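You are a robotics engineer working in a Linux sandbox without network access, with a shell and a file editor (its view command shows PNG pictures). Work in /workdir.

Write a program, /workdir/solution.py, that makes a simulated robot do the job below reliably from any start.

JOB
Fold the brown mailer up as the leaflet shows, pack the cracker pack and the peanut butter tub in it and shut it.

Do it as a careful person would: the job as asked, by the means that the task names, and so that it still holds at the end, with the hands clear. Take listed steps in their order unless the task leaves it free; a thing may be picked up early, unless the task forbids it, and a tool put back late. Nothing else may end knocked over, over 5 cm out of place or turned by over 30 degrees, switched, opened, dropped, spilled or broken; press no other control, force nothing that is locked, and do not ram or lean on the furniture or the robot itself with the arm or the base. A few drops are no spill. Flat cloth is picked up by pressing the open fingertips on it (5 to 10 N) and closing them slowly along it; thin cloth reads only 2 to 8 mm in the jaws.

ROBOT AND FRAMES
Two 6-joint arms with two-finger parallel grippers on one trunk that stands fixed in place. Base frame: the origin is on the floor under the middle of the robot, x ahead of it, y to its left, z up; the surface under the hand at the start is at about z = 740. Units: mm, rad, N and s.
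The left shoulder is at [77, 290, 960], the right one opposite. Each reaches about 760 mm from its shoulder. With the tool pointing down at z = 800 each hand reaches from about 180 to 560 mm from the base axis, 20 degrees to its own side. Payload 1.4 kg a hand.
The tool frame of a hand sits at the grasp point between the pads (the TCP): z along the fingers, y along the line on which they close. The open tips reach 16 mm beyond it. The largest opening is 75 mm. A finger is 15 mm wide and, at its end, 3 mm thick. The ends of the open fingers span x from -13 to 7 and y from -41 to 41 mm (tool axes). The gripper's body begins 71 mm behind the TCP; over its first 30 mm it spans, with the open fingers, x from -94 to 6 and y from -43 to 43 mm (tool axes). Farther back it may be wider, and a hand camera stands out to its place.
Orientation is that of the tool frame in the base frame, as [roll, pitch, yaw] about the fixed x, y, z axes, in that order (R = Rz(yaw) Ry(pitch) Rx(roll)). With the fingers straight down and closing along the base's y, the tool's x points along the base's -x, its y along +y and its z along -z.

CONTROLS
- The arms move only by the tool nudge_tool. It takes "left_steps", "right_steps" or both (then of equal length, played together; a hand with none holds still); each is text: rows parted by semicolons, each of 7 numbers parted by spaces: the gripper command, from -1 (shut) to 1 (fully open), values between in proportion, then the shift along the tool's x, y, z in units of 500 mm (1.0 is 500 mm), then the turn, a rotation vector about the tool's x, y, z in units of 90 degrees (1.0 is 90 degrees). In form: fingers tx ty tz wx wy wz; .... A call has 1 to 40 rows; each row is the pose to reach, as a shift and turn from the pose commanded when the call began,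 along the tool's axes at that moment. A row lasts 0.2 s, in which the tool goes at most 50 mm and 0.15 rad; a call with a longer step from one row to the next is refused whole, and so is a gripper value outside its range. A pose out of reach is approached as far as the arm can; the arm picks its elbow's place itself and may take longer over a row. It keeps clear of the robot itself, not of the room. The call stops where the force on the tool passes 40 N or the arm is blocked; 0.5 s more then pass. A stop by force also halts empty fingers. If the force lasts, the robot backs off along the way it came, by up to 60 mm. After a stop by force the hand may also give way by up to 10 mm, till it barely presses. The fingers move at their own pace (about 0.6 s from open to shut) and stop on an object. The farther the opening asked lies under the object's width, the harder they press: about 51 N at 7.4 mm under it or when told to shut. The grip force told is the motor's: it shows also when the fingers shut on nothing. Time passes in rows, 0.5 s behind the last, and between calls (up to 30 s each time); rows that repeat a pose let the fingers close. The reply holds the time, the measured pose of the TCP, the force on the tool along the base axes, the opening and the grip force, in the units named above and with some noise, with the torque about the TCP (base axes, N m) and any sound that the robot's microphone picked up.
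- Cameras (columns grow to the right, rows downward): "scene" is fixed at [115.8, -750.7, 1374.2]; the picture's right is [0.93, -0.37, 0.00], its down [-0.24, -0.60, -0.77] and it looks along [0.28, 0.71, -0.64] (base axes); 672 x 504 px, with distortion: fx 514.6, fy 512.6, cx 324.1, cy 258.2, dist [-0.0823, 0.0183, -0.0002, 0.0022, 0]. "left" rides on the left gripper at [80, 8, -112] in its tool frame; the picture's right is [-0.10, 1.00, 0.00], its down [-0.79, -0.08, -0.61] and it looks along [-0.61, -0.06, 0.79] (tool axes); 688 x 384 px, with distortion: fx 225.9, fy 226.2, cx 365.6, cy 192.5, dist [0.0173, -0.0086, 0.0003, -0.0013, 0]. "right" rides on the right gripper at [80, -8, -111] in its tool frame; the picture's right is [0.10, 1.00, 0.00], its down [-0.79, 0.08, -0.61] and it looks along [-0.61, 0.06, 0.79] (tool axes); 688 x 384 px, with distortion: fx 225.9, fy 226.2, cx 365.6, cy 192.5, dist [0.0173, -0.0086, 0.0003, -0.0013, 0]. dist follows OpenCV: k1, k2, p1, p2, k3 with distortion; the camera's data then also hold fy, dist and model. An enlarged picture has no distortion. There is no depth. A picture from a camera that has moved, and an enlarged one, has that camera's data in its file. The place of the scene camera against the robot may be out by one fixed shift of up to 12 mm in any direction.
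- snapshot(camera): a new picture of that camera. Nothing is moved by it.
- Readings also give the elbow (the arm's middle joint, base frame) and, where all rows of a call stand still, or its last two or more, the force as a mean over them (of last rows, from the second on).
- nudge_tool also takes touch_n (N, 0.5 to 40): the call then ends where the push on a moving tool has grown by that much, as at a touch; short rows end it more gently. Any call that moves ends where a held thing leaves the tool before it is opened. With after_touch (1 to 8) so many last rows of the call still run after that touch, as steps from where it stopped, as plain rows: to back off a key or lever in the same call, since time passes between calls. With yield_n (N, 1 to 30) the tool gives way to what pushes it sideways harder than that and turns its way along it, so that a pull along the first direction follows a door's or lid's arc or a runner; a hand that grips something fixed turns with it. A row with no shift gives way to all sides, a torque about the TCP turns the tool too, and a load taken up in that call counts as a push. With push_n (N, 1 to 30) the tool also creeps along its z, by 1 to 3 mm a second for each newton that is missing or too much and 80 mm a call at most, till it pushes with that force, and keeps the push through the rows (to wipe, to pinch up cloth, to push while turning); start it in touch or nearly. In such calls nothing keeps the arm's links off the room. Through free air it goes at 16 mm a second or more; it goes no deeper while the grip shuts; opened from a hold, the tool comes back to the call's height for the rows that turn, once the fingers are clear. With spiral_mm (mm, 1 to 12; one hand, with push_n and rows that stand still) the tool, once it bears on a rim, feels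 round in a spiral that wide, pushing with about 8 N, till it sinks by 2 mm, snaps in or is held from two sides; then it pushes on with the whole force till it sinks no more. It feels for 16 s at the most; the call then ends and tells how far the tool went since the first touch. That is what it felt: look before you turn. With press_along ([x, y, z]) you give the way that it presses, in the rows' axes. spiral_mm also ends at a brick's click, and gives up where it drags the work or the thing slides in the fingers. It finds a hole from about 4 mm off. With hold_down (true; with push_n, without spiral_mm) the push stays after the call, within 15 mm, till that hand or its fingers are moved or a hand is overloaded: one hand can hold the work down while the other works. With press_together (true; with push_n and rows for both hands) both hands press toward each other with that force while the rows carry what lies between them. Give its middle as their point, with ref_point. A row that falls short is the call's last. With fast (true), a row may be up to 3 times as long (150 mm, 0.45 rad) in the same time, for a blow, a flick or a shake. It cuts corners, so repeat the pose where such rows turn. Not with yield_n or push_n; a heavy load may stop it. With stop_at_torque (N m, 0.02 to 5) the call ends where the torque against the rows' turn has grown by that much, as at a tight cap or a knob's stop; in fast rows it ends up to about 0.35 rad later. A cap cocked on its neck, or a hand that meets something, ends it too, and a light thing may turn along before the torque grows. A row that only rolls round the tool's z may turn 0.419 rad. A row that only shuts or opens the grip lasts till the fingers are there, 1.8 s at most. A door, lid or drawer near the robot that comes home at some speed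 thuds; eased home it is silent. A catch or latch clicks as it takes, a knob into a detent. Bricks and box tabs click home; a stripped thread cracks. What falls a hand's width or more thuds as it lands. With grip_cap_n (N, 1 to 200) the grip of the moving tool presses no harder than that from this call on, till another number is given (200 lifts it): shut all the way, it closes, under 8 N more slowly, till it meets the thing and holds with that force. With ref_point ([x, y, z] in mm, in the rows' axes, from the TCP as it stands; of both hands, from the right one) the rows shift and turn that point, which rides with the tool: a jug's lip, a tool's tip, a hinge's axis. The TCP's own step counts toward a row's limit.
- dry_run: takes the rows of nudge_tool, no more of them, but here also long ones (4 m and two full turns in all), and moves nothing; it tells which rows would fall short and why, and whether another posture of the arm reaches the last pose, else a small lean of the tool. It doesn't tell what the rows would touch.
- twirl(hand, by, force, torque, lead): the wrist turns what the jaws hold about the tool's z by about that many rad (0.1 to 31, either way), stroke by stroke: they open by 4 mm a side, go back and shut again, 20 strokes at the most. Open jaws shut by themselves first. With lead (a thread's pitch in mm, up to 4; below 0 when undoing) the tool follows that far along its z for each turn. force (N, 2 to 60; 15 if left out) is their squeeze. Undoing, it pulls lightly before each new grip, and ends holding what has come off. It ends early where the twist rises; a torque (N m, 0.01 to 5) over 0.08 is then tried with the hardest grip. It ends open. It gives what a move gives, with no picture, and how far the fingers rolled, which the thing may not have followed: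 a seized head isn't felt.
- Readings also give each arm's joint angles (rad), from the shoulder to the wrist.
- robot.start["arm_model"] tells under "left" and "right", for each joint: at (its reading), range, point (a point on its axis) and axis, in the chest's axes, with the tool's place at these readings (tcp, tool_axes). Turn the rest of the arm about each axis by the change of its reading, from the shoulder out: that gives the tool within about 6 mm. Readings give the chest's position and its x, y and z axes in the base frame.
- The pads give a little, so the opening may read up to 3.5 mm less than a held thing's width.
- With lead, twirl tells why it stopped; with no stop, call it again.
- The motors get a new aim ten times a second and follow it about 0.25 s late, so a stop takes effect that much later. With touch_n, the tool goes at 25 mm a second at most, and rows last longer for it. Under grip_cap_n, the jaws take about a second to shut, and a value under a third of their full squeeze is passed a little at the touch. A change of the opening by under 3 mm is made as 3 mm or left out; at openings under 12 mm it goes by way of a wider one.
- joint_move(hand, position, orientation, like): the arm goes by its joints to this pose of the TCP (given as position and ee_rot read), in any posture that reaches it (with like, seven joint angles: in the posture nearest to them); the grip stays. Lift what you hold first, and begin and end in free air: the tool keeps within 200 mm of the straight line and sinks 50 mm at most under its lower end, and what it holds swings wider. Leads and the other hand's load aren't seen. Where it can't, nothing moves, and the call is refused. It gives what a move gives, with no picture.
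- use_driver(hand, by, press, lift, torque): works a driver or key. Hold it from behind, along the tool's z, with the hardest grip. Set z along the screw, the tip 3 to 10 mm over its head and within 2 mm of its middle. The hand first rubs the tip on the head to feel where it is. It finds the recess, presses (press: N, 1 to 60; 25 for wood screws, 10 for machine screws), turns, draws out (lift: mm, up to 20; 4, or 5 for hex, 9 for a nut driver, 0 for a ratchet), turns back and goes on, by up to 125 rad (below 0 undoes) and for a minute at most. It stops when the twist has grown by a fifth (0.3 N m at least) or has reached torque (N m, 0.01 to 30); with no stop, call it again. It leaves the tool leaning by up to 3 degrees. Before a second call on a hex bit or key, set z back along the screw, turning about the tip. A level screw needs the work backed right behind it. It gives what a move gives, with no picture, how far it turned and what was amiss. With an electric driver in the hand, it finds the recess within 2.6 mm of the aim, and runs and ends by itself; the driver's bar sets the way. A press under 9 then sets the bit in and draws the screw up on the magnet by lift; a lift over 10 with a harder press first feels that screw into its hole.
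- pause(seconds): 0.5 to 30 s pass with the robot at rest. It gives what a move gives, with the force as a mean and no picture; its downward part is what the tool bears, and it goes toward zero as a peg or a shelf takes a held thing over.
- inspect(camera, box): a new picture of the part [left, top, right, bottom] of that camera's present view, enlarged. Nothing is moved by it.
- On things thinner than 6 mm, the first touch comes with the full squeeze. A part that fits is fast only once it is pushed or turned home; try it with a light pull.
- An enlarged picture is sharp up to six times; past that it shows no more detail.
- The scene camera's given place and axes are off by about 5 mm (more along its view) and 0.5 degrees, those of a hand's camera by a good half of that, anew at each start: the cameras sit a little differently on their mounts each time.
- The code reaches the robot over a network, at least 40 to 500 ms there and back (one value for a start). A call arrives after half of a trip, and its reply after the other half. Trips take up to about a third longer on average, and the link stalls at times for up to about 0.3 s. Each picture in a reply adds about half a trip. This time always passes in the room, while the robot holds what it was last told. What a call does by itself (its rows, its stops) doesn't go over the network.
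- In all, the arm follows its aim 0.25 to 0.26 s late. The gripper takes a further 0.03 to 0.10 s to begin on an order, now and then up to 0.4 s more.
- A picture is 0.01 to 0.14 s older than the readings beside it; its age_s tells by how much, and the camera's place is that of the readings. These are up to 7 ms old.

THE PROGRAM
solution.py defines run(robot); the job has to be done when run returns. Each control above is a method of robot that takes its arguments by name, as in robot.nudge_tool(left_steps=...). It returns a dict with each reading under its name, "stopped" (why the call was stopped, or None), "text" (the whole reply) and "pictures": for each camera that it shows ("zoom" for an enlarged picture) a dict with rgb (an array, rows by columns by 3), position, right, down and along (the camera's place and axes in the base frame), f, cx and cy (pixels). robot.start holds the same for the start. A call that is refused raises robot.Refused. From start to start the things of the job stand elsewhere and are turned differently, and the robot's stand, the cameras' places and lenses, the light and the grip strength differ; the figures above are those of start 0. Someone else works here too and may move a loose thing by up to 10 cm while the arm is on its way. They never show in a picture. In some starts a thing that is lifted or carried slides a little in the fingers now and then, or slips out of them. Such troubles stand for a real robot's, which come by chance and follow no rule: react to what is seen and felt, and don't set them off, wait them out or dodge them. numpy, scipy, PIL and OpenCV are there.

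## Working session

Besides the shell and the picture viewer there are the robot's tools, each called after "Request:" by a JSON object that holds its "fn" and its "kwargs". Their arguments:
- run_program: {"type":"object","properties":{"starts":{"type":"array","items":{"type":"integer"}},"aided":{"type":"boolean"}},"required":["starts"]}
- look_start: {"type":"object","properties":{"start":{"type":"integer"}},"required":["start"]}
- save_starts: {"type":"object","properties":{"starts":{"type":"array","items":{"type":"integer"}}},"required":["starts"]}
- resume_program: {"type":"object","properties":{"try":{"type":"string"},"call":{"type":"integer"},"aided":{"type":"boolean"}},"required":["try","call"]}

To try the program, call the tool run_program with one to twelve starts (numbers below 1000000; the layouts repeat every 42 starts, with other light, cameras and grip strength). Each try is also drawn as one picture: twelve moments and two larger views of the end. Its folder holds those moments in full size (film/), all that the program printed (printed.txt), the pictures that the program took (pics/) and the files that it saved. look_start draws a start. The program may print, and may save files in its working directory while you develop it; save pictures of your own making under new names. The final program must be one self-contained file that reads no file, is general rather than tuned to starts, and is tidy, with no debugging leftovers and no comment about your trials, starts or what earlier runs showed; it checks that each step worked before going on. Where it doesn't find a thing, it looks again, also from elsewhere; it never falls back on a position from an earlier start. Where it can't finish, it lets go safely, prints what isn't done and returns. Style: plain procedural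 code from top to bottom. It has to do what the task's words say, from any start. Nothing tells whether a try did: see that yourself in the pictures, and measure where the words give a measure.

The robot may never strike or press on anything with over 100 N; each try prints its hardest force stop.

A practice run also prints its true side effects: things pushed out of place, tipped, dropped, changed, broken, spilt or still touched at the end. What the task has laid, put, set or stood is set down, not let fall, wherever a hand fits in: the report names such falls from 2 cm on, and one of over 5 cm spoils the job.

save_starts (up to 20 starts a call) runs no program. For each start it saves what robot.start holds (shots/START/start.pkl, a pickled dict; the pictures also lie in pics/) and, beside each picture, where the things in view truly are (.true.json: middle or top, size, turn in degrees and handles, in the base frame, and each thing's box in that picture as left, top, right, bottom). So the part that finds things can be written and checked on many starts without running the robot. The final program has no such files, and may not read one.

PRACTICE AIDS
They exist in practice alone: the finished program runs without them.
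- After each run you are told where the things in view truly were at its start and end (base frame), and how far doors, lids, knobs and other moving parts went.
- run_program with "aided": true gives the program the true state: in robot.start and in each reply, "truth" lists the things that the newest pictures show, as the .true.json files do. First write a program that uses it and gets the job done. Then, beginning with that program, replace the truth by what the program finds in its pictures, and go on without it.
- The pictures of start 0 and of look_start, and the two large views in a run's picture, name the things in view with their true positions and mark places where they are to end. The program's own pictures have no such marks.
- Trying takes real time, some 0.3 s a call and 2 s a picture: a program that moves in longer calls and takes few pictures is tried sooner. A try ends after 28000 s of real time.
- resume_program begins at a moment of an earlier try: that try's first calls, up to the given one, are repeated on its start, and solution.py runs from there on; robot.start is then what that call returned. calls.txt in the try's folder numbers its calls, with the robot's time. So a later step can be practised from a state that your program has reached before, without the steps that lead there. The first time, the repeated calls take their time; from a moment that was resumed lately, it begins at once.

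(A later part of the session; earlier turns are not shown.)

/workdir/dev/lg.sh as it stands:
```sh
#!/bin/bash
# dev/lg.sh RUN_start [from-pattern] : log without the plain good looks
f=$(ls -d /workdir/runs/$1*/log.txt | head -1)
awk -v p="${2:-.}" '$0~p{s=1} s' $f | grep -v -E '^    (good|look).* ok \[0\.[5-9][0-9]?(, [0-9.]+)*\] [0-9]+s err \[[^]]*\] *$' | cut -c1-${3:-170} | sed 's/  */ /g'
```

```bash
cd /workdir; dev/lg.sh 073_start18 | tail -120
```

```text
RESUMED /workdir/runs/071_start18/mark_179.pkl
 raise_side right c184 box [377 3 -1] ro=90 rt=10 ri=7
 break_top_crease right c187 box [372 7 -4] F=84 lbe=93 rfe=95 rbe=103 rt=42 ri=5
 STOP 189 roll_inner_wall<roll_side in row 37 (right hand): the held thing left the tool; the commanded pose
 STOP 190 roll_inner_wall<roll_side in row 1 (right hand): the held thing left the tool; the commanded pose 
 roll_inner_wall right c190 box [374 7 -3] F=86 rfe=90 rbe=90 rt=76 ri=94
 STOP 193 set_grip<seat_tabs in row 5 (right hand): the held thing left the tool; the commanded pose 
 SOUND 197 heard: click, click
 seat_tabs right -> True c197 box [375 9 -3] rt=80 ri=100
 leave_side_wall right c200 box [375 9 -3] 
== roll_side right t=463 c200 box [375 9 -3] F=86 B=87 lfe=90 lbe=93 rfe=90 rbe=90 ro=90 rt=80 ri=100
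 look c203 r ok [0.75] 0s err [-5.1 -2.7 -0.6] lbe=89(93) F=82(86)
 hold_side_wall right c207 box [375 7 -3] F=88
 leave_back_ears l c210 box [375 7 -3] 
 look c213 l ok [0.74] 1s err [-4.5 -1.3 0.7] F=80(88)!! lfe=86(90)
== change_holder t=483 c213 box [375 7 -3] F=88 B=87 lfe=90 lbe=92 rfe=90 rbe=90 ro=90 rt=80 ri=100
 raise_side left c218 box [376 7 -3] lo=90 lt=10 li=8
 break_top_crease left c221 box [375 7 -3] lfe=91 lbe=91 lo=88 lt=52 li=2
 roll_inner_wall left c223 box [376 6 -3] lfe=90 lt=83 li=84
 STOP 225 set_grip<seat_tabs in row 4 (left hand): the held thing left the tool; the commanded pose i
 SOUND 229 heard: click, click
 seat_tabs left -> True c229 box [376 5 -3] lt=80 li=100
 leave_side_wall left c232 box [376 5 -3] 
== roll_side left t=537 c232 box [376 5 -3] F=89 B=87 lfe=90 lbe=90 lo=90 lt=80 li=99 rfe=90 rbe=90 ro=90 rt=80 ri=100
== leave_side_wall right t=544 c235 box [376 5 -3] F=89 B=87 lfe=90 lbe=90 lo=90 lt=80 li=99 rfe=90 rbe=90 ro=90 rt=80 ri=100
== measure t=548 c240 box [376 5 -3] F=89 B=87 lfe=90 lbe=90 lo=90 lt=80 li=99 rfe=90 rbe=90 ro=90 rt=80 ri=100
 good c243 cracke pick_up<pack_good [-4.5 -4.4 0.7] true [ 420. -392. 749. -90.]
 pick_up cracker pack c248 box [376 5 -3] 
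 good c251 cracke lay_in_tray<pack_good [-3.7 -4.9 -1.7] true [336. -15. 840. -94.]
 put_down cracker pack -> True c255 box [374 6 -3] B=89
 lay_in_tray cracker pack -> True c256 box [374 6 -3] 
 good c258 cracke spot_in_tray<pack_good [-3.5 -1.3 0.2] true [374. -17. 752. -93.]
== pack_good cracker pack t=580 c259 box [374 6 -3] F=89 B=89 lfe=90 lbe=90 lo=90 lt=80 li=99 rfe=90 rbe=90 ro=90 rt=80 ri=100
 good c262 peanut pick_up<pack_good [-1.9 0.1 0. ] true [482. 360. 752. -60.]
 good c271 peanut pick_up<pack_good [-4. -3.2 0. ] true [415. 355. 752. -58.]
 good c273 peanut pick_up<pack_good [-1.1 -1.8 0. ] true [415. 355. 752. -58.]
 pick_up peanut butter tub c278 box [374 6 -3] 
 good c281 peanut lay_in_tray<pack_good [-3.6 1.1 0. ] true [341. 64. 842. -61.]
 put_down peanut butter tub -> True c285 box [374 6 -3] 
 lay_in_tray peanut butter tub -> True c286 box [374 6 -3] 
 good c288 peanut spot_in_tray<pack_good [-2.9 -0.5 0. ] true [381. 64. 755. -62.]
== pack_good peanut butter tub t=627 c289 box [374 6 -3] F=89 B=89 lfe=90 lbe=90 lo=90 lt=80 li=99 rfe=90 rbe=90 ro=90 rt=80 ri=100
 look c292 lr ok [0.78] 1s err [-6.1 -1.2 -0.3] L=-1(-0)
== measure_lid t=629 c292 box [374 6 -3] F=89 B=89 lfe=90 lbe=90 lo=90 lt=80 li=99 rfe=90 rbe=90 ro=90 rt=80 ri=100
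 pinch -> True c298 box [373 6 -3] 
 look c305 lr ok [0.79] 1s err [-5.3 -0.8 0.2] lw=48(49) rw=48(48)
== bend_wings t=653 c305 box [373 7 -4] F=89 B=89 lfe=90 lbe=90 lo=90 lt=80 li=99 lw=49 rfe=90 rbe=90 ro=90 rt=80 ri=100 rw=48
 pinch -> True c309 box [373 7 -4] T=-2
 look c317 lr ok [0.82] 1s err [-5.8 0. -0.2] T=46(45)
== bend_flap t=680 c317 box [373 9 -4] F=89 B=90 T=45 lfe=90 lbe=90 lo=90 lt=80 li=99 lw=49 rfe=90 rbe=90 ro=90 rt=80 ri=100 rw=48
 LIMIT 318 left [-0.13, 0.73, 1.39, 1.49, 0.43, -2.07] lower_lid 1542
 lower_lid c322 box [305 15 -6] L=23 lt=95 li=85 lw=61 rt=95 ri=85 rw=60
 leave_wing right c324 box [292 3 -5] B=91 L=17 lt=94 lw=73 rt=94 rw=48
 look c326 r ok [0.18, 0.52, 0.51] 1s err [-3.5 0.4 -0.5] L=40(16)!! rt=80(94)!! ri=100(85)!! lt=80(94)!! li=100(86)!! lw=92(74)!! rw=93(48)!!
 STOP 329 squeeze_corner<shut_lid in row 12 (right hand): the force on the tool passed its limit at 42 N (
 squeeze_corner c330 box [302 20 -10] T=47 lw=89 rw=37
 leave_wing left c332 box [300 27 -7] lw=49
 press_lid_home c340 box [377 93 1] L=11 T=61 li=86 lw=47
 look c344 lr ok [0.3, 0.14, 0.75] 5s err [-0.6 0.7 -1.5] L=92(11)!! T=113(61)!! rt=80(93)!! ri=100(86)!! lt=80(93)!! li=100(86)!! lw=48(47) rw=65(37)!!
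== shut_lid t=745 c344 box [377 93 1] F=90 B=91 L=11 T=61 lfe=90 lbe=90 lo=90 lt=93 li=86 lw=47 rfe=90 rbe=90 ro=90 rt=93 ri=86 rw=37
>> The mailer is folded, packed and shut.
```

```bash
cd /workdir; cat src/a_geom.py src/b_model.py src/d_arm.py
```

```text
import re

import cv2
import numpy as np
from scipy.optimize import least_squares
from scipy.spatial.transform import Rotation

HANDS = ('left', 'right')
SIDE = {'left': 1.0, 'right': -1.0}
TABLE = 740.0
DOWN = np.diag([-1.0, 1.0, -1.0])
TIP = np.array([-3.0, 0.0, 16.0])
state = {}


# ---------------------------------------------------------------- poses

def pose(position=(0, 0, 0), rotation=np.eye(3)):
    T = np.eye(4)
    T[:3, :3], T[:3, 3] = rotation, position
    return T


def turn(axes, *degrees):
    """Rotation about the fixed axes named, in that order."""
    return Rotation.from_euler(axes, degrees if len(axes) > 1 else degrees[0], degrees=True).as_matrix()


def spin(vector):
    return cv2.Rodrigues(np.asarray(vector, float))[0]


def rotvec(R):
    return Rotation.from_matrix(R).as_rotvec()


def inverse(T):
    return pose(-T[:3, :3].T @ T[:3, 3], T[:3, :3].T)


def carry(T, points):
    return np.asarray(points, float) @ T[:3, :3].T + T[:3, 3]


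def between(A, B, t):
    return pose(A[:3, 3] + t * (B[:3, 3] - A[:3, 3]), A[:3, :3] @ spin(t * rotvec(A[:3, :3].T @ B[:3, :3])))


def apart(A, B):
    return np.linalg.norm(A[:3, 3] - B[:3, 3]), np.linalg.norm(rotvec(A[:3, :3].T @ B[:3, :3]))


def twist(T):
    return np.r_[T[:3, 3], rotvec(T[:3, :3])]


def untwist(x):
    return pose(x[:3], spin(x[3:6]))


# ---------------------------------------------------------------- the mailer
# Mailer frame: origin under the middle of the floor panel, u towards the lid, v to the left, z up.

CARD = 3.0


def both_halves(half):
    return half + [(u, -v) for u, v in half[::-1]]


def make_panels():
    """name: (parent, point on the crease, its axis, outline in the flat blank)."""
    notch = [(-134.5 + 10.5 * np.cos(a), 10.5 * np.sin(a)) for a in np.radians([15, 45, 70, 90])]
    corner = [(304.7 + 20 * np.sin(a), 72 + 20 * np.cos(a)) for a in np.radians([0, 30, 60, 90])]
    panels = {
        'floor': (None, (0, 0), (0, 0), both_halves([(-66.5, 108.3), (66.5, 108.3)])),
        'front': ('floor', (-66.5, 0), (0, 1), both_halves(notch + [(-134.5, 105), (-66.5, 105)])),
        'back': ('floor', (66.5, 0), (0, -1), both_halves([(66.5, 105), (135.5, 105)])),
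        'lid': ('back', (135.5, 0), (0, -1), both_halves([(135.5, 97), (264, 97)])),
        'flap': ('lid', (264, 0), (0, -1), both_halves([(264, 92)] + corner))}
    ear = [(68.5, 105), (68.5, 162.5), (72.5, 166.5), (117, 166.5), (129.5, 141), (132, 105)]
    inner = [(62.5, 184.1), (60.5, 250), (48, 250), (45.5, 253), (24.5, 253), (22, 250)]
    wing = [(136.5, 97), (138, 106), (143, 117), (152, 128), (165, 139), (178, 148), (191, 156), (235, 156), (256, 97)]
    for hand, s in SIDE.items():
        for name, parent, v, outline in (
                ('front ear', 'front', 105, [(-u, v) for u, v in ear]),
                ('back ear', 'back', 105, ear),
                ('outer', 'floor', 108.3, [(-67.3, 108.3), (-67.3, 177.3), (67.3, 177.3), (67.3, 108.3)]),
                ('top', hand + ' outer', 177.3, [(-62.5, 177.3), (-62.5, 184.1), (62.5, 184.1), (62.5, 177.3)]),
                ('inner', hand + ' top', 184.1, inner + [(-u, v) for u, v in inner[::-1]]),
                ('wing', 'lid', 97, wing)):
            panels[hand + ' ' + name] = (parent, (0, s * v), (s, 0), [(a, s * b) for a, b in outline])
    return panels


PANELS = make_panels()
NAMES = list(PANELS)
SLOTS = [[(a * 21, b * 99), (a * 49, b * 99), (a * 49, b * 103.5), (a * 21, b * 103.5)] for a in (1, -1) for b in (1, -1)]


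def panel_poses(folds):
    """Where each panel is in the mailer frame, for crease angles in degrees."""
    poses = {'floor': np.eye(4)}
    for name in NAMES[1:]:
        parent, point, axis, _ = PANELS[name]
        R, p = spin(np.radians(folds.get(name, 0.0)) * np.r_[axis, 0.0]), np.r_[point, CARD / 2]
        poses[name] = poses[parent] @ pose(p - R @ p, R)
    return poses


def make_rim(spacing=5.0):
    """Points along all panel rims: panel, place, outward normal, and the crease it lies on (0: a cut edge)."""
    rows = []
    for k, name in enumerate(NAMES):
        creases = [(j, PANELS[n]) for j, n in enumerate(NAMES) if j and name in (n, PANELS[n][0])]
        for loop, sign in [(PANELS[name][3], 1)] + [(slot, -1) for slot in SLOTS if k == 0]:
            loop = np.array(loop, float)
            sign *= np.sign(cv2.contourArea(loop.astype(np.float32), oriented=True))
            for a, b in zip(loop, np.roll(loop, -1, 0)):
                length = np.linalg.norm(b - a)
                count = int(round(length / (spacing if len(loop) > 4 or length > 30 else spacing / 2)))
                normal = sign * np.array([b[1] - a[1], a[0] - b[0]]) / length
                for p in a + np.outer((np.arange(count) + 0.5) / max(count, 1), b - a):
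                    on = [j for j, (_, point, axis, _) in creases
                          if abs((p - point) @ normal) < 0.2 and abs(normal @ axis) < 0.01]
                    rows.append(np.r_[k, p, normal, on[0] if on else 0])
    rows = np.array(rows)
    zeros = np.zeros((len(rows), 1))
    return rows[:, 0].astype(int), np.c_[rows[:, 1:3], zeros], np.c_[rows[:, 3:5], zeros], rows[:, 5].astype(int)


def make_sheet():
    """Map of the flat blank, 2 cells a millimetre, holding each panel's number plus one."""
    sheet = np.zeros((1100, 1100), np.uint8)
    for k, name in enumerate(NAMES):
        cv2.fillPoly(sheet, [np.int32((np.array(PANELS[name][3]) + (160, 275)) * 32)], k + 1, shift=4)
    return sheet


RIM_PANEL, RIM_POINT, RIM_NORMAL, RIM_CREASE = make_rim()
SHEET = make_sheet()


def hangs_on(name, crease):
    return name is not None and (name == crease or hangs_on(PANELS[name][0], crease))


def first_hit(eye, points, poses, skip=None):
    """For rays from eye through points: the share of the way at which card is met, and which panel (-1: none)."""
    nearest, panel = np.full(len(points), np.inf), np.full(len(points), -1)
    for k, name in enumerate(NAMES):
        back = inverse(poses[name])
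        e, ray = carry(back, eye), (points - eye) @ back[:3, :3].T
        for level in (0.3, CARD - 0.3):
            t = (level - e[2]) / np.where(np.abs(ray[:, 2]) < 1e-6, 1e-6, ray[:, 2])
            cell = np.clip((e[:2] + t[:, None] * ray[:, :2] + (160, 275)) * 2 + 0.5, 0, 1099).astype(int)
            hit = (SHEET[cell[:, 1], cell[:, 0]] == k + 1) & (t > 0) & (t < nearest)
            if skip is not None:
                hit &= skip != k
            nearest[hit], panel[hit] = t[hit], k
    return nearest, panel


def visible_edges(eye, folds, only):
    """The rim points of the panels named that show as edges from eye: panel, place in the blank, and direction in the blank."""
    poses = panel_poses(folds)
    stack = np.array([poses[n] for n in NAMES])
    local_eye = np.array([carry(inverse(T), eye) for T in stack])[RIM_PANEL]
    side_seen = ((local_eye - RIM_POINT) * RIM_NORMAL).sum(1) > 0
    bent = np.array([True] + [abs(folds.get(n, 0.0)) > 40 for n in NAMES[1:]])[RIM_CREASE]
    wanted = bent & np.isin(NAMES, only)[RIM_PANEL]
    chosen, points = [], []
    for level, face_seen in ((CARD, local_eye[:, 2] > CARD), (0.0, local_eye[:, 2] < 0)):
        index = np.nonzero((face_seen | side_seen) & wanted & ((RIM_CREASE == 0) | (level == 0)))[0]
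        chosen.append(index)
        points.append(RIM_POINT[index] + (0, 0, level))
    chosen, points = np.concatenate(chosen), np.vstack(points)
    panel = RIM_PANEL[chosen]
    placed = np.einsum('nij,nj->ni', stack[panel, :3, :3], points) + stack[panel, :3, 3]
    share = first_hit(eye, placed, poses, skip=panel)[0]
    free = (1 - share) * np.linalg.norm(placed - eye, axis=1) < 1.0
    return panel[free], points[free], np.cross((0, 0, 1), RIM_NORMAL[chosen[free]])


# ---------------------------------------------------------------- the hand

def hand_parts(opening):
    """Corners of the convex pieces of a hand, in its tool frame."""
    def block(x, y, z):
        return [(a, b, c) for a in x for b in y for c in z]

    parts = [block((-94, 7), (-46, 46), (-72, -101)), block((-80, -8), (-35, 35), (-101, -260)),
             block((-10, 105), (-25, 25), (-135, -100))]
    for s in (1, -1):
        def layer(x, thickness, z):
            return block(x, (s * opening / 2, s * (opening / 2 + thickness)), (z,))
        neck, root = layer((-22, 6), 7, -17), layer((-62, 7), 21, -52)
        parts += [layer((-8, 3), 3, 16) + neck, neck + root, root + layer((-94, 7), 23, -64) + layer((-94, 7), 23, -73)]
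    return [np.array(part, float) for part in parts]


# ---------------------------------------------------------------- the arms
# state['x'] holds all that is estimated from pictures, state['P'] its covariance: for each arm its joint offsets,
# sag, joint gains, base and camera mount errors; the scene camera's error; the mailer's x, y and turn.

JOINT_RANGE = np.array([[-2.58, 2.58], [-1.535, 2.059], [0.035, 3.054], [-1.535, 1.535], [0.035, 3.106], [-2.059, 2.059]])
JOINT_STIFFNESS = np.array([80, 80, 80, 10, 10, 10.0])
LINK_WEIGHT = np.array([14.4, 9.6, 4.6, 3.9, 7.8])
STRAIGHT_ELBOW = 0.45
WRIST_TO_TCP = np.array([44.0, 0.0, 166.3])
BLOCK = {'left': slice(0, 30), 'right': slice(30, 60), 'scene': slice(60, 66), 'mailer': slice(66, 69)}
MM_DEG = np.array([1, 1, 1, np.pi / 180, np.pi / 180, np.pi / 180])
ARM_MEAN = np.r_[np.zeros(6), 0, 0.05, 0.12, 0.4, 0.4, 0.4, np.zeros(18)]
ARM_SPREAD = np.r_[1, 1.5, 1.5, 3, 2.5, 3.5, 0.01, 0.08, 0.1, 0.4, 0.6, 0.6, 0.5, 0.4, 0.6, 0.6, 0.4, 0.2,
                   4, 4, 3, 0.4, 0.7, 0.1, 2, 2, 2, 0.3, 0.3, 0.3]


class Failure(Exception):
    pass


def arm_chain(hand, q):
    """The tool's pose at joint angles q, with a point on each joint's axis and that axis."""
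    s = SIDE[hand]
    R, p, points, axes = np.eye(3), np.array([60, 300 * s, 960.0]), [], []
    for link, axis, angle in (((0, 0, 0), (0, 0, -s), q[0]), ((20, 0, 0), (0, 1, 0), q[1]),
                              ((0, 0, 264), (0, 1, 0), q[2]), ((-60, 0, 245), (0, 1, 0), q[3] - np.pi / 2),
                              ((74, 0, 0), (0, 0, s), q[4] - np.pi / 2), ((0, 0, 0), (-s, 0, 0), q[5])):
        p = p + R @ link
        points.append(p)
        axes.append(R @ axis)
        R = R @ spin(np.multiply(axis, angle))
    R = R @ [[0, 0, 1], [0, 1, 0], [-1, 0, 0]]
    return pose(p + R @ WRIST_TO_TCP, R), np.array(points), np.array(axes)


def joints_for(hand, T):
    """Joint angles that give the tool pose T, or come as near as the arm's length allows."""
    s = SIDE[hand]
    wrist = T[:3, 3] - T[:3, :3] @ WRIST_TO_TCP - (60, 300 * s, 960)
    heading = np.arctan2(wrist[1], wrist[0])
    R = spin([0, 0, -heading]) @ T[:3, :3]
    pitch, swing = np.arctan2(-R[2, 2], R[0, 2]), np.arcsin(np.clip(R[1, 2], -1, 1))
    across = (spin([0, pitch, 0]) @ spin([0, 0, swing])).T @ R[:, 1]
    out, up = np.hypot(*wrist[:2]) - 20 - 74 * np.cos(pitch), wrist[2] + 74 * np.sin(pitch)
    upper, fore = 264.0, np.hypot(245, 60)
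    elbow = np.arccos(np.clip((out ** 2 + up ** 2 - upper ** 2 - fore ** 2) / (2 * upper * fore), -1, 0.99))
    shoulder = np.arctan2(out, up) - np.arctan2(fore * np.sin(elbow), upper + fore * np.cos(elbow))
    elbow += np.arctan2(60, 245)
    return np.array([-s * heading, shoulder, elbow, pitch - shoulder - elbow + np.pi / 2, np.pi / 2 + s * swing,
                     -s * np.arctan2(across[2], across[1])])


def joint_margin(hand, T):
    q = joints_for(hand, T)
    return min((q - JOINT_RANGE[:, 0]).min(), (JOINT_RANGE[:, 1] - q).min(), q[2] - STRAIGHT_ELBOW)


def joint_errors(hand, q, errors):
    T, p, axes = arm_chain(hand, q)
    centres = np.array([(p[1] + p[2]) / 2, (p[2] + p[3]) / 2, (p[3] + p[4]) / 2, p[4], carry(T, (-30, 0, -100))])
    lever = (centres[None] - p[:, None]) / 1000
    load = np.triu(lever[..., 0] * axes[:, 1:2] - lever[..., 1] * axes[:, :1], -1) @ LINK_WEIGHT
    return np.radians(errors[0] + errors[1] * load + errors[2] * (q - (0.5, 0.5, 1.5, 0.8, 1.5, 0.5)))


def base_error(hand, errors):
    base = pose((60, 300 * SIDE[hand], 960))
    return base @ untwist(errors[3] * MM_DEG) @ inverse(base)


def true_tool(hand, reading, x=None):
    """Where the tool truly is when the robot reads this pose."""
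    errors, q = (state['x'] if x is None else x)[BLOCK[hand]].reshape(5, 6), joints_for(hand, reading)
    return base_error(hand, errors) @ arm_chain(hand, q + joint_errors(hand, q, errors))[0]


def reading_for(hand, T):
    """The pose to command so that the tool truly gets to T."""
    errors = state['x'][BLOCK[hand]].reshape(5, 6)
    goal = joints_for(hand, inverse(base_error(hand, errors)) @ T)
    q = goal - joint_errors(hand, goal - joint_errors(hand, goal, errors), errors)
    return arm_chain(hand, np.clip(q, JOINT_RANGE[:, 0] + 0.015, JOINT_RANGE[:, 1] - 0.015))[0]


def pressing(hand, T, force, point=TIP):
    """The pose to aim at so that the soft arm, held at T, pushes with this force (base axes) at a point of the tool."""
    q = joints_for(hand, T)
    _, points, axes = arm_chain(hand, q)
    torques = np.cross(axes, (carry(T, point) - points) / 1000) @ force
    return arm_chain(hand, q + torques / JOINT_STIFFNESS)[0]


def reading(hand):
    reply = state['reply']
    return pose(reply[hand + '_position'], Rotation.from_euler('xyz', reply[hand + '_ee_rot']).as_matrix())


def tool(hand):
    return true_tool(hand, reading(hand))


def aimed(hand):
    return true_tool(hand, state['command'][hand])


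def begin(robot):
    state.update(robot=robot, reply=robot.start, opening={hand: 75.0 for hand in HANDS}, folds={}, latched=set(), unsure=set(), clicks=0,
                 x=np.r_[ARM_MEAN, ARM_MEAN, np.zeros(6), 360, 0, 0], random=np.random.default_rng(0),
                 P=np.diag(np.r_[ARM_SPREAD, ARM_SPREAD, 8, 8, 8, 0.5, 0.5, 0.5, 70, 90, 30] ** 2))
    state['command'] = {hand: reading(hand) for hand in HANDS}
    state['mount'] = {hand: inverse(reading(hand)) @ given_pose(robot.start['pictures'][hand]) for hand in HANDS}


# ---------------------------------------------------------------- moving

def on_the_way(hand, A, B, share):
    """A pose on the straight line from A to B; wide turns are made as the joints would make them."""
    T = between(A, B, share)
    if apart(A, B)[1] > 0.5 and share < 1:
        T[:3, :3] = arm_chain(hand, (1 - share) * joints_for(hand, A) + share * joints_for(hand, B))[0][:3, :3]
    return T


def plan_rows(paths, step):
    """One command and opening a row, taking the hands together through their lists of true poses and openings."""
    rows = {hand: [(state['command'][hand], state['opening'][hand])] for hand in paths}
    at = {hand: (aimed(hand), state['opening'][hand]) for hand in paths}
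    for k in range(max(len(path) for path in paths.values())):
        to = {hand: path[min(k, len(path) - 1)] for hand, path in paths.items()}
        gaps = np.array([apart(at[hand][0], to[hand][0]) for hand in paths])
        count = max(1, int(np.ceil((gaps / (step, min(0.13, step / 100))).max() - 0.01)))
        for share in np.arange(1, count + 1) / count:
            goals = {hand: reading_for(hand, on_the_way(hand, at[hand][0], to[hand][0], share)) for hand in paths}
            parts = int(max(np.divide(apart(rows[hand][-1][0], T), (48, 0.145)).max() for hand, T in goals.items())) + 1
            for hand, T in goals.items():
                opening = at[hand][1] + share * (to[hand][1] - at[hand][1])
                rows[hand] += [(between(rows[hand][-1][0], T, (i + 1) / parts), opening) for i in range(parts)]
        at = to
    return {hand: line[1:] for hand, line in rows.items()}


def with_openings(hand, path):
    """A pose, or a list of poses and (pose, opening) pairs, as a list of pairs."""
    opening, pairs = state['opening'][hand], []
    for item in path if isinstance(path, list) else [path]:
        T, opening = item if isinstance(item, tuple) else (item, opening)
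        pairs.append((T, opening))
    return pairs


def play(rows, options):
    """Sends up to 40 rows for each hand. Gives the number of rows that were played before any stop."""
    steps = {}
    for hand, line in rows.items():
        back = inverse(state['command'][hand])
        numbers = [np.r_[opening / 37.5 - 1, twist(back @ T) / np.repeat([500, np.pi / 2], 3)] for T, opening in line]
        steps[hand + '_steps'] = '; '.join(' '.join('%.5f' % n for n in row) for row in numbers)
    reply = state['reply'] = state['robot'].nudge_tool(**steps, **options)
    last = re.search(r'(?:stopped in|as far as the arm can:) row (\d+)', (reply['stopped'] or '') + reply['text'])
    done = int(last[1]) if last else len(line)
    state['clicks'] += reply['text'].count('click')
    for hand, line in rows.items():
        state['command'][hand], state['opening'][hand] = line[done - 1]
    for hand in HANDS:
        if reply['stopped'] or hand + ' hand out of reach' in reply['text']:
            state['command'][hand] = reading(hand)
            state['unsure'].add(hand)
    return done


def move(paths, step=40.0, **options):
    """Plays a path for each hand named, in steps of so many millimetres. Gives False if a hand was blocked."""
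    rows = plan_rows({hand: with_openings(hand, path) for hand, path in paths.items()}, step)
    waiting = {hand: (state['command'][hand], state['opening'][hand]) for hand in HANDS if hand not in paths}
    while len(next(iter(rows.values()))):
        done = play({hand: line[:40] for hand, line in rows.items()}, options)
        rows = {hand: line[done:] for hand, line in rows.items()}
        stopped = state['reply']['stopped']
        blocked = bool(stopped) and 'held thing' not in stopped or 'would meet' in state['reply']['text']
        if stopped or 'out of reach' in state['reply']['text']:
            goals = {**(waiting if stopped else {}), **{hand: line[0] for hand, line in rows.items() if line and not blocked}}
            if goals:
                play(plan_rows({hand: [(true_tool(hand, T), opening)] for hand, (T, opening) in goals.items()}, 10), {})
        if blocked:
            return False
    return True


def resync(hands):
    """After a stop the robot's command is only known roughly; in free air a move by the joints sets it anew."""
    for hand in hands:
        T = state['command'][hand]
        if hand in state['unsure'] or apart(T, reading(hand))[0] > 10:
            try:
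                state['reply'] = state['robot'].joint_move(
                    hand=hand, position=T[:3, 3].tolist(), like=list(state['reply'][hand + '_joint angles']),
                    orientation=Rotation.from_matrix(T[:3, :3]).as_euler('xyz').tolist())
                state['unsure'].discard(hand)
            except state['robot'].Refused:
                pass


def pause(seconds):
    state['reply'] = state['robot'].pause(seconds=seconds)


def set_grip(hand, opening, newtons=200):
    """Opens or shuts a hand where it stands, and gives the opening that it then reads."""
    move({hand: [(aimed(hand), opening)] * 5}, grip_cap_n=newtons)
    return state['reply'][hand + '_opening']


def settle(goals, tolerance=1.5, tries=3):
    """Works off the joints' friction: corrects the aim till the fingertips stand at their goals."""
    for _ in range(tries):
        misses = {hand: carry(goal, TIP) - carry(tool(hand), TIP) for hand, goal in goals.items()}
        off = {hand: miss for hand, miss in misses.items() if np.linalg.norm(miss) > tolerance}
        if not off:
            return
        move({hand: pose(0.8 * np.clip(miss, -8, 8)) @ aimed(hand) for hand, miss in off.items()})
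```

```bash
cd /workdir; cat src/e_look.py src/f_hands.py src/k_lid.py src/z_run.py
```

```text
# ---------------------------------------------------------------- keeping track of the mailer

def mailer_pose(x=None):
    east, north, heading = (state['x'] if x is None else x)[BLOCK['mailer']]
    return pose((east, north, TABLE), spin([0, 0, np.radians(heading)]))


def camera_pose(view, x=None):
    x, camera = state['x'] if x is None else x, view['camera']
    if camera == 'scene':
        return view['pose'] @ untwist(x[BLOCK['scene']] * MM_DEG)
    mount = state['mount'][camera]
    return true_tool(camera, view['pose'] @ inverse(mount), x) @ mount @ untwist(x[BLOCK[camera]][24:] * MM_DEG)


def mailer_in(view, x=None):
    return inverse(camera_pose(view, x)) @ mailer_pose(x)


def arm_parts(hand):
    """Convex pieces of a whole arm, in the base frame."""
    T = tool(hand)
    points = arm_chain(hand, joints_for(hand, T))[1]
    cube = np.array([(a, b, c) for a in (-1, 1) for b in (-1, 1) for c in (-1, 1)]) * 38.0
    links = [np.vstack([a + cube, b + cube]) for a, b in zip(points[:4], points[1:5])]
    return [carry(T, part) for part in hand_parts(state['reply'][hand + '_opening'])] + links


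def open_view(picture, camera):
    """A prepared picture in which the robot's own parts are marked as hidden."""
    view = dict(prepare(picture), camera=camera)
    back = inverse(camera_pose(view))
    for hand in HANDS:
        if hand == camera:
            mount = inverse(state['mount'][hand])
            parts = [carry(mount, part) for part in hand_parts(state['reply'][hand + '_opening'])]
        else:
            parts = [carry(back, part) for part in arm_parts(hand)]
        hide(view, parts, int(view['K'][0, 0] / (32 if hand == camera else 100)))
    return view


def take_view(camera):
    return open_view(state['robot'].snapshot(camera=camera)['pictures'][camera], camera)


def expectation(view):
    """The mailer's expected pose in the camera's frame, its slopes by the estimate, and the covariance of its error."""
    x, expected = state['x'], mailer_in(view)
    slopes = np.zeros((6, len(x)))
    for k in np.r_[BLOCK[view['camera']], BLOCK['mailer']]:
        slopes[:, k] = twist(inverse(expected) @ mailer_in(view, x + 0.01 * (np.arange(len(x)) == k))) / 0.01
    noise = np.diag((np.array([0.4, 0.4, 0.4, 0.05, 0.05, 0.05]) * MM_DEG) ** 2)
    if view['camera'] != 'scene':
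        wrist = np.vstack([np.cross(np.eye(3), -inverse(expected)[:3, 3]).T, np.eye(3)])
        noise += wrist @ wrist.T * np.radians(0.2) ** 2
    return expected, slopes, slopes @ state['P'] @ slopes.T + noise


def search_poses(view, expected, spread, only):
    """The few most promising shifts and turns of the mailer within a wide spread."""
    root, random = np.linalg.cholesky(spread), state['random']
    points, shrink = random.normal(size=(3000, 6)) * 1.2, 0.3
    for blur in (7, 4, 2):
        changes = np.tile(np.eye(4), (len(points), 1, 1))
        changes[:, :3, 3], changes[:, :3, :3] = points @ root.T[:, :3], Rotation.from_rotvec(points @ root.T[:, 3:]).as_matrix()
        scores = rate_poses(view, expected, state['folds'], changes, blur, only)
        scores = scores / (abs(scores).max() + 1e-9) - 0.006 * (points ** 2).sum(1)
        if blur > 2:
            points = np.repeat(points[np.argsort(-scores)[:40]], 40, axis=0) + shrink * random.normal(size=(1600, 6))
            shrink *= 0.4
    return points[best_few(scores, points, 3, 0.6)] @ root.T


def match_view(view, only=NAMES, near=None):
    """Fits the panels named to a view, letting the folded creases give a little. near: a pose to start from."""
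    folds = state['folds']
    free = [name for name in folds if name not in state['latched']]
    expected, slopes, spread = expectation(view)
    prior = np.diag(np.r_[np.zeros(6), np.full(len(free), 3.0 ** -2)])
    prior[:6, :6] = np.linalg.inv(spread)
    blur = view['K'][0, 0] * np.sqrt(np.trace(spread[:3, :3])) / np.linalg.norm(expected[:3, 3])
    starts = [np.zeros(6) if near is None else twist(inverse(expected) @ near)]
    if near is None and blur > 4:
        starts += list(search_poses(view, expected, spread, only))
    matches = []
    for start in starts:
        found, angles, information = fit_mailer(view, expected, folds, free, prior, np.r_[start, np.zeros(len(free))], only)
        strength, weight, _ = edge_support(view, found, angles, only)
        change = twist(inverse(expected) @ found)
        surprise = change @ prior[:6, :6] @ change
        matches.append({'score': strength @ weight - 0.5 * surprise, 'support': strength @ weight / (weight.sum() + 10),
                        'surprise': surprise, 'pose': found, 'folds': angles, 'change': change, 'slopes': slopes,
                        'spread': spread, 'left_over': np.linalg.inv(information + prior)})
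    return max(matches, key=lambda match: match['score'])


def absorb(match):
    """Takes a match into the estimate."""
    gain = state['P'] @ match['slopes'].T @ np.linalg.inv(match['spread'])
    state['x'] = state['x'] + gain @ match['change']
    state['P'] = state['P'] - gain @ (match['spread'] - match['left_over'][:6, :6]) @ gain.T
    state['folds'] = match['folds']


def loosen(shift, degrees):
    """The mailer may have moved by about this much."""
    state['P'] = state['P'] + np.diag(np.r_[np.zeros(66), shift, shift, degrees] ** 2)


def forget_mailer(place, spread):
    block = BLOCK['mailer']
    state['x'][block], state['P'][block], state['P'][:, block] = place, 0, 0
    state['P'][block, block] = np.diag(np.square(spread))


def search_blank(view):
    """The best match of the flat blank anywhere in front of the robot, and the place that it started from."""
    grid = np.array([(x, y) for x in range(230, 500, 10) for y in range(-230, 231, 10)], float)
    found = []
    for heading in range(-56, 57, 7):
        forget_mailer((360, 0, heading), (1, 1, 1))
        changes = inverse(mailer_pose()) @ [pose((x, y, TABLE), mailer_pose()[:3, :3]) for x, y in grid]
        scores = rate_poses(view, mailer_in(view), {}, changes, 6)
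        found += [(scores[k], *grid[k], heading) for k in best_few(scores, grid, 3, 35)]
    found = np.array(found)
    matches = []
    for k in best_few(found[:, 0], found[:, 1:] * (1, 1, 3), 5, 40):
        forget_mailer(found[k, 1:], (18, 18, 5))
        matches.append((match_view(view), found[k, 1:]))
    return max(matches, key=lambda pair: pair[0]['score'])


def without(creases):
    return [name for name in NAMES if not any(hangs_on(name, crease) for crease in creases)]


def evidence(views, poses, folds, only):
    total = 0.0
    for view, T in zip(views, poses):
        strength, weight, _ = edge_support(view, T, folds, only)
        total += (strength - 0.3) @ weight
    return total


def fit_views(views, ranges):
    """Places the mailer by its steady panels, tries each angle of the creases in ranges, then fits all together."""
    x, P, pending = state['x'], state['P'], list(ranges)
    matches = [match_view(view, without(pending)) for view in views]
    best = max(matches, key=lambda match: match['score'])
    absorb(best)
    poses = [(match if match is best else match_view(view, without(pending)))['pose'] for view, match in zip(views, matches)]
    for name, (low, high) in ranges.items():
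        pending.remove(name)
        trials = [{**state['folds'], name: angle} for angle in np.arange(low, high + 1, 3.0)]
        state['folds'] = max(trials, key=lambda folds: evidence(views, poses, folds, without(pending)))
    state.update(x=x, P=P)
    supports = []
    for view, T in zip(views, poses):
        match = match_view(view, near=T)
        absorb(match)
        supports.append(match['support'] if match['surprise'] < 40 else 0.0)
    return np.mean(supports)


def look(ranges=None, cameras=HANDS):
    """Finds the mailer anew. ranges: creases to be measured, each with the least and greatest angle it may have."""
    views = [take_view(camera) for camera in cameras]
    before, results = {key: state[key] for key in ('x', 'P', 'folds')}, []
    for shift, degrees in ((0, 0), (20, 7), (55, 18)):
        state.update(before)
        loosen(shift, degrees)
        support = fit_views(views, ranges or {})
        results.append((support - shift / 2000, {key: state[key] for key in before}))
        if support > 0.58:
            break
    support, best = max(results, key=lambda result: result[0])
    state.update(best if support > 0.33 else before)
    return support > 0.33


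# ---------------------------------------------------------------- hand poses and plain moves

ON_TABLE = pose((0, 0, TABLE))
VIEWPOINTS = ((-30, 155, 130, 35, 20, 10), (-50, 130, 170, 15, 10, 15), (-10, 190, 150, 60, 25, 10))
LID_VIEWPOINTS = ((-100, 165, 200, 100, 35, 0), (-20, 280, 190, 20, 10, 10), (10, 180, 290, 20, 10, 20))


def other(hand):
    return HANDS[1 - HANDS.index(hand)]


def polar(radius, degrees):
    return radius * np.array([np.cos(np.radians(degrees)), np.sin(np.radians(degrees))])


def fold(name):
    return state['folds'].get(name, 0.0)


def mailer_place():
    return state['x'][BLOCK['mailer']].copy()


def spot(hand, u, w, z, yaw=0.0, out=0.0, lean=0.0, frame=None):
    """The pose with the fingertips at u, w (towards the hand's own side) and z of the mailer.

    In degrees: yaw turns the fingers' heel inwards, out tips the hand to its own side, lean tips it to the robot.
    """
    s = SIDE[hand]
    R = turn('zyx', -s * yaw, -lean, -s * out) @ DOWN
    return (mailer_pose() if frame is None else frame) @ pose(np.array([u, s * w, z]) - R @ TIP, R)


def tip_place(hand):
    """The fingertips' u, w and z."""
    return carry(inverse(mailer_pose()) @ tool(hand), TIP) * (1, SIDE[hand], 1)


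def raised(T, height):
    return pose((0, 0, height)) @ T


def backed(T, distance):
    return T @ pose((0, 0, -distance))


def within_reach(hand, T):
    """T, tipped about the fingertips towards the shoulder as far as the arm needs."""
    tip = carry(T, TIP)
    axis = np.cross(tip - (60, 300 * SIDE[hand], 0), (0, 0, 1))
    for degrees in range(0, 50, 2):
        tipped = pose(tip, spin(np.radians(degrees) * axis / np.linalg.norm(axis))) @ pose(-tip) @ T
        if joint_margin(hand, tipped) > 0.12:
            break
    return tipped


def pushing(hand, T, force):
    """The aim for pushing at T with a force given along u, w and z."""
    return pressing(hand, T, mailer_pose()[:3, :3] @ np.multiply(force, (1, SIDE[hand], 1)))


def press_down(goals, newtons):
    """Lands the fingertips gently on their places and leaves them pressing there."""
    move({hand: raised(T, 18) for hand, T in goals.items()}, step=25)
    move({hand: [T, pressing(hand, T, (0, 0, -newtons))] for hand, T in goals.items()}, step=6)


def lift_off(hands, height):
    move({hand: [tool(hand), raised(tool(hand), 12), within_reach(hand, raised(tool(hand), height))] for hand in hands}, step=20)


def shut_on_card(hands):
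    move({hand: [(aimed(hand), 0)] * 5 for hand in hands}, grip_cap_n=200)
    return all(state['reply'][hand + '_opening'] > 1.2 for hand in hands)


def let_go(hands, opening):
    """Takes the load off the arms, so that they don't spring away, and opens the hands."""
    move({hand: [tool(hand)] * 2 for hand in hands}, step=8)
    move({hand: [(aimed(hand), opening)] * 5 for hand in hands}, grip_cap_n=200)


def stand_back(hands=HANDS, viewpoint=VIEWPOINTS[0]):
    move({hand: (within_reach(hand, spot(hand, *viewpoint)), 0) for hand in hands})
    resync(hands)


def measure(ranges=None, hands=HANDS, viewpoints=VIEWPOINTS):
    """Takes the hands back and looks at the mailer, from other places too if need be."""
    loosen(4, 2)
    for viewpoint in viewpoints:
        stand_back(hands, viewpoint)
        if look(ranges, hands):
            return
    raise Failure('the mailer can no longer be made out')


# ---------------------------------------------------------------- the lid

WINGS = {hand: hand + ' wing' for hand in HANDS}


def measure_lid(ranges, hands=HANDS):
    measure(ranges, hands, LID_VIEWPOINTS)


def on_panel(hand, name, u, w, tipped, changes):
    """The hand astride a panel, its fingertips at u, w of the flat blank, reaching in over the far edge."""
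    panel = mailer_pose() @ panel_poses({**state['folds'], **changes})[name]
    return spot(hand, 0, 0, 0, 90, tipped, frame=panel @ pose((u, SIDE[hand] * w, CARD / 2), turn('y', 90)))


def on_wing(hand, degrees):
    return on_panel(hand, WINGS[hand], 205, 128, 48, {WINGS[hand]: degrees})


def on_flap(degrees):
    return on_panel('right', 'flap', 292, 68, 57, {'flap': degrees})


def lid_frame(degrees):
    """At the lid's hinge: z along the lid, x out of its back."""
    return mailer_pose() @ panel_poses({**state['folds'], 'lid': degrees})['lid'] @ pose((135.5, 0, CARD / 2), turn('y', 90))


def pinch(grasps):
    move({hand: (backed(T, 70), 45) for hand, T in grasps.items()})
    move(grasps, step=15)
    settle(grasps)
    return shut_on_card(list(grasps))


def unpinch(hands):
    let_go(hands, 30)
    move({hand: backed(aimed(hand), 65) for hand in hands}, step=15)


def bend_wings():
    """Turns both wings by their edges, so that a finger can get behind them."""
    for _ in range(3):
        if pinch({hand: on_wing(hand, fold(WINGS[hand])) for hand in HANDS}):
            move({hand: [on_wing(hand, a) for a in np.r_[np.linspace(fold(WINGS[hand]), 96, 8), [96] * 6, 80, 65, 48]]
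                  for hand in HANDS}, step=12)
        unpinch(HANDS)
        measure_lid({name: (0, 75) for name in WINGS.values()})
        if min(fold(name) for name in WINGS.values()) > 32:
            return
    raise Failure("the lid's wings could not be bent")


def bend_flap():
    """Turns the flap by its edge, so that the lid gets a corner that the fingers can straddle."""
    for _ in range(3):
        if pinch({'right': on_flap(fold('flap'))}):
            most = 84 - fold('lid')
            move({'right': [pushing('right', on_flap(a), (0, 0, -5))
                            for a in np.r_[np.linspace(fold('flap'), most, 7), [most] * 20, 70]] + [on_flap(48)]}, step=10)
        unpinch(['right'])
        measure_lid({'flap': (0, 69)})
        if fold('flap') > 36:
            return
    raise Failure("the lid's flap could not be bent")


def wing_jaws(hand, lid, wing, behind=1.5, force=(0, 0, 0)):
    """From the side: one finger on the back of a wing, the other so far behind the lid; force is in the lid's frame."""
    frame = lid_frame(lid)
    w, depth = polar(36, wing) + (97, 0) + polar(4, wing - 90)
    T = spot(hand, (behind - depth) / 2, w, 72, 90, 68, frame=frame)
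    return pressing(hand, T, frame[:3, :3] @ np.multiply(force, (1, SIDE[hand], 1))), behind + depth


def lower_lid():
    """Sweeps both wings well in and lowers the lid with them between the fingers, so that they go inside the walls."""
    lid = fold('lid')
    starts = {hand: min(fold(WINGS[hand]), 90) - 22 for hand in HANDS}
    jaws = {hand: wing_jaws(hand, lid, starts[hand], 12) for hand in HANDS}
    move({hand: [(backed(T, 70), opening), backed(T, 40)] for hand, (T, opening) in jaws.items()})
    move(jaws, step=15)
    settle({hand: T for hand, (T, _) in jaws.items()})
    move({hand: [wing_jaws(hand, lid, start + share * (118 - start), behind, (0, -2 * share, 0))
                 for share, behind in ((0.33, 12), (0.66, 12), (0.85, 10), (1, 2))]
          + [wing_jaws(hand, lid, degrees) for degrees in (135, 150, 150)] for hand, start in starts.items()}, step=6)
    move({hand: [wing_jaws(hand, degrees, 150, force=(-min(2, abs(degrees) / 10), 0, -5 * np.cos(np.radians(degrees))))
                 for degrees in np.linspace(lid, 50, 6)] for hand in HANDS}, step=8)
    state['folds'] = {**state['folds'], 'lid': 50.0, 'left wing': 92.0, 'right wing': 92.0}


def leave_wing(hand):
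    move({hand: [tool(hand)] * 2}, step=8)
    T = pose(-4 * lid_frame(fold('lid'))[:3, 0]) @ tool(hand)
    move({hand: [(T, 32), backed(T, 25), backed(T, 55)]}, step=8)


def on_lid(degrees, newtons=0.0):
    """The left hand's fingertips on the back of the lid."""
    place = carry(inverse(mailer_pose()) @ lid_frame(degrees), (1.5, 60, 85))
    return pushing('left', spot('left', *place, 20, 25, 10), (0, 0, -newtons))


def corner_jaws(lid, flap, newtons=0.0):
    """The right hand astride the crease between the lid and its flap."""
    frame = lid_frame(lid) @ pose((0, 0, 128.5), turn('y', 90 - flap / 2))
    half, depth = polar(39, flap / 2) + polar(1.5, flap / 2 - 90)
    return pressing('right', spot('right', 0, 20, -depth, 90, 35, frame=frame), -newtons * frame[:3, 2]), min(75, 2 * half)


def squeeze_corner():
    lid, flap = fold('lid'), fold('flap')
    move({'right': (within_reach('right', backed(corner_jaws(lid, flap)[0], 50)), 75)})
    move({'right': corner_jaws(lid, flap)[0]}, step=10)
    move({'right': [corner_jaws(lid, degrees, 1.5) for degrees in np.r_[flap, np.linspace(flap + 20, 120, 4)]]}, step=5)


def press_lid_home():
    """Lowers the squeezed corner till the flap is behind the front wall; the left hand then takes over and presses."""
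    move({'right': [corner_jaws(degrees, 120, 1) for degrees in np.linspace(fold('lid'), 70, 5)]}, step=6)
    move({'left': (raised(on_lid(70), 50), 0)})
    move({'left': [on_lid(70), on_lid(72, 2.5)]}, step=6)
    start = tool('right')
    move({'right': [start, (raised(start, 8), 60), (raised(start, 20), 75), raised(start, 80)]}, step=6)
    move({'left': [on_lid(degrees, 5) for degrees in (78, 84, 90)] + [on_lid(90, 10)] * 10}, step=5)
    lift_off(['left'], 80)


def shut_lid():
    lower_lid()
    leave_wing('right')
    measure_lid({'lid': (35, 65)}, ['right'])
    squeeze_corner()
    leave_wing('left')
    stand_back(['left'], LID_VIEWPOINTS[0])
    press_lid_home()
    measure_lid({'lid': (30, 96), 'flap': (45, 111), 'left wing': (45, 105), 'right wing': (45, 105)})
    if fold('lid') < 86:
        raise Failure('the lid does not stay shut')


# ---------------------------------------------------------------- the job

def withdraw():
    """Lets go of whatever card is held and takes both hands clear."""
    let_go(HANDS, 36)
    for hand in HANDS:
        move({hand: backed(aimed(hand), 60)}, step=15)
    for hand in HANDS:
        move({hand: spot(hand, 300, 330, 190, 30, frame=ON_TABLE)})


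def run(robot):
    begin(robot)
    try:
        find_blank()
        survey((20, 130, 110, 80, 15, 0))
        places = {name: clear_away(name) for name in GOODS}
        square_blank()
        for hand in HANDS:
            fold_back_ear(hand)
        make_room_in_front()
        fold_front_wall()
        for hand in HANDS:
            fold_front_ear(hand)
        hold_back_wall()
        roll_side('right')
        change_holder()
        roll_side('left')
        leave_side_wall('right')
        measure()
        for name, place in places.items():
            pack_good(name, place)
        measure_lid({'lid': (-9, 9)})
        bend_wings()
        bend_flap()
        shut_lid()
        print('The mailer is folded, packed and shut.')
    except (Failure, robot.Refused) as reason:
        print('Not done:', reason)
    withdraw()
```

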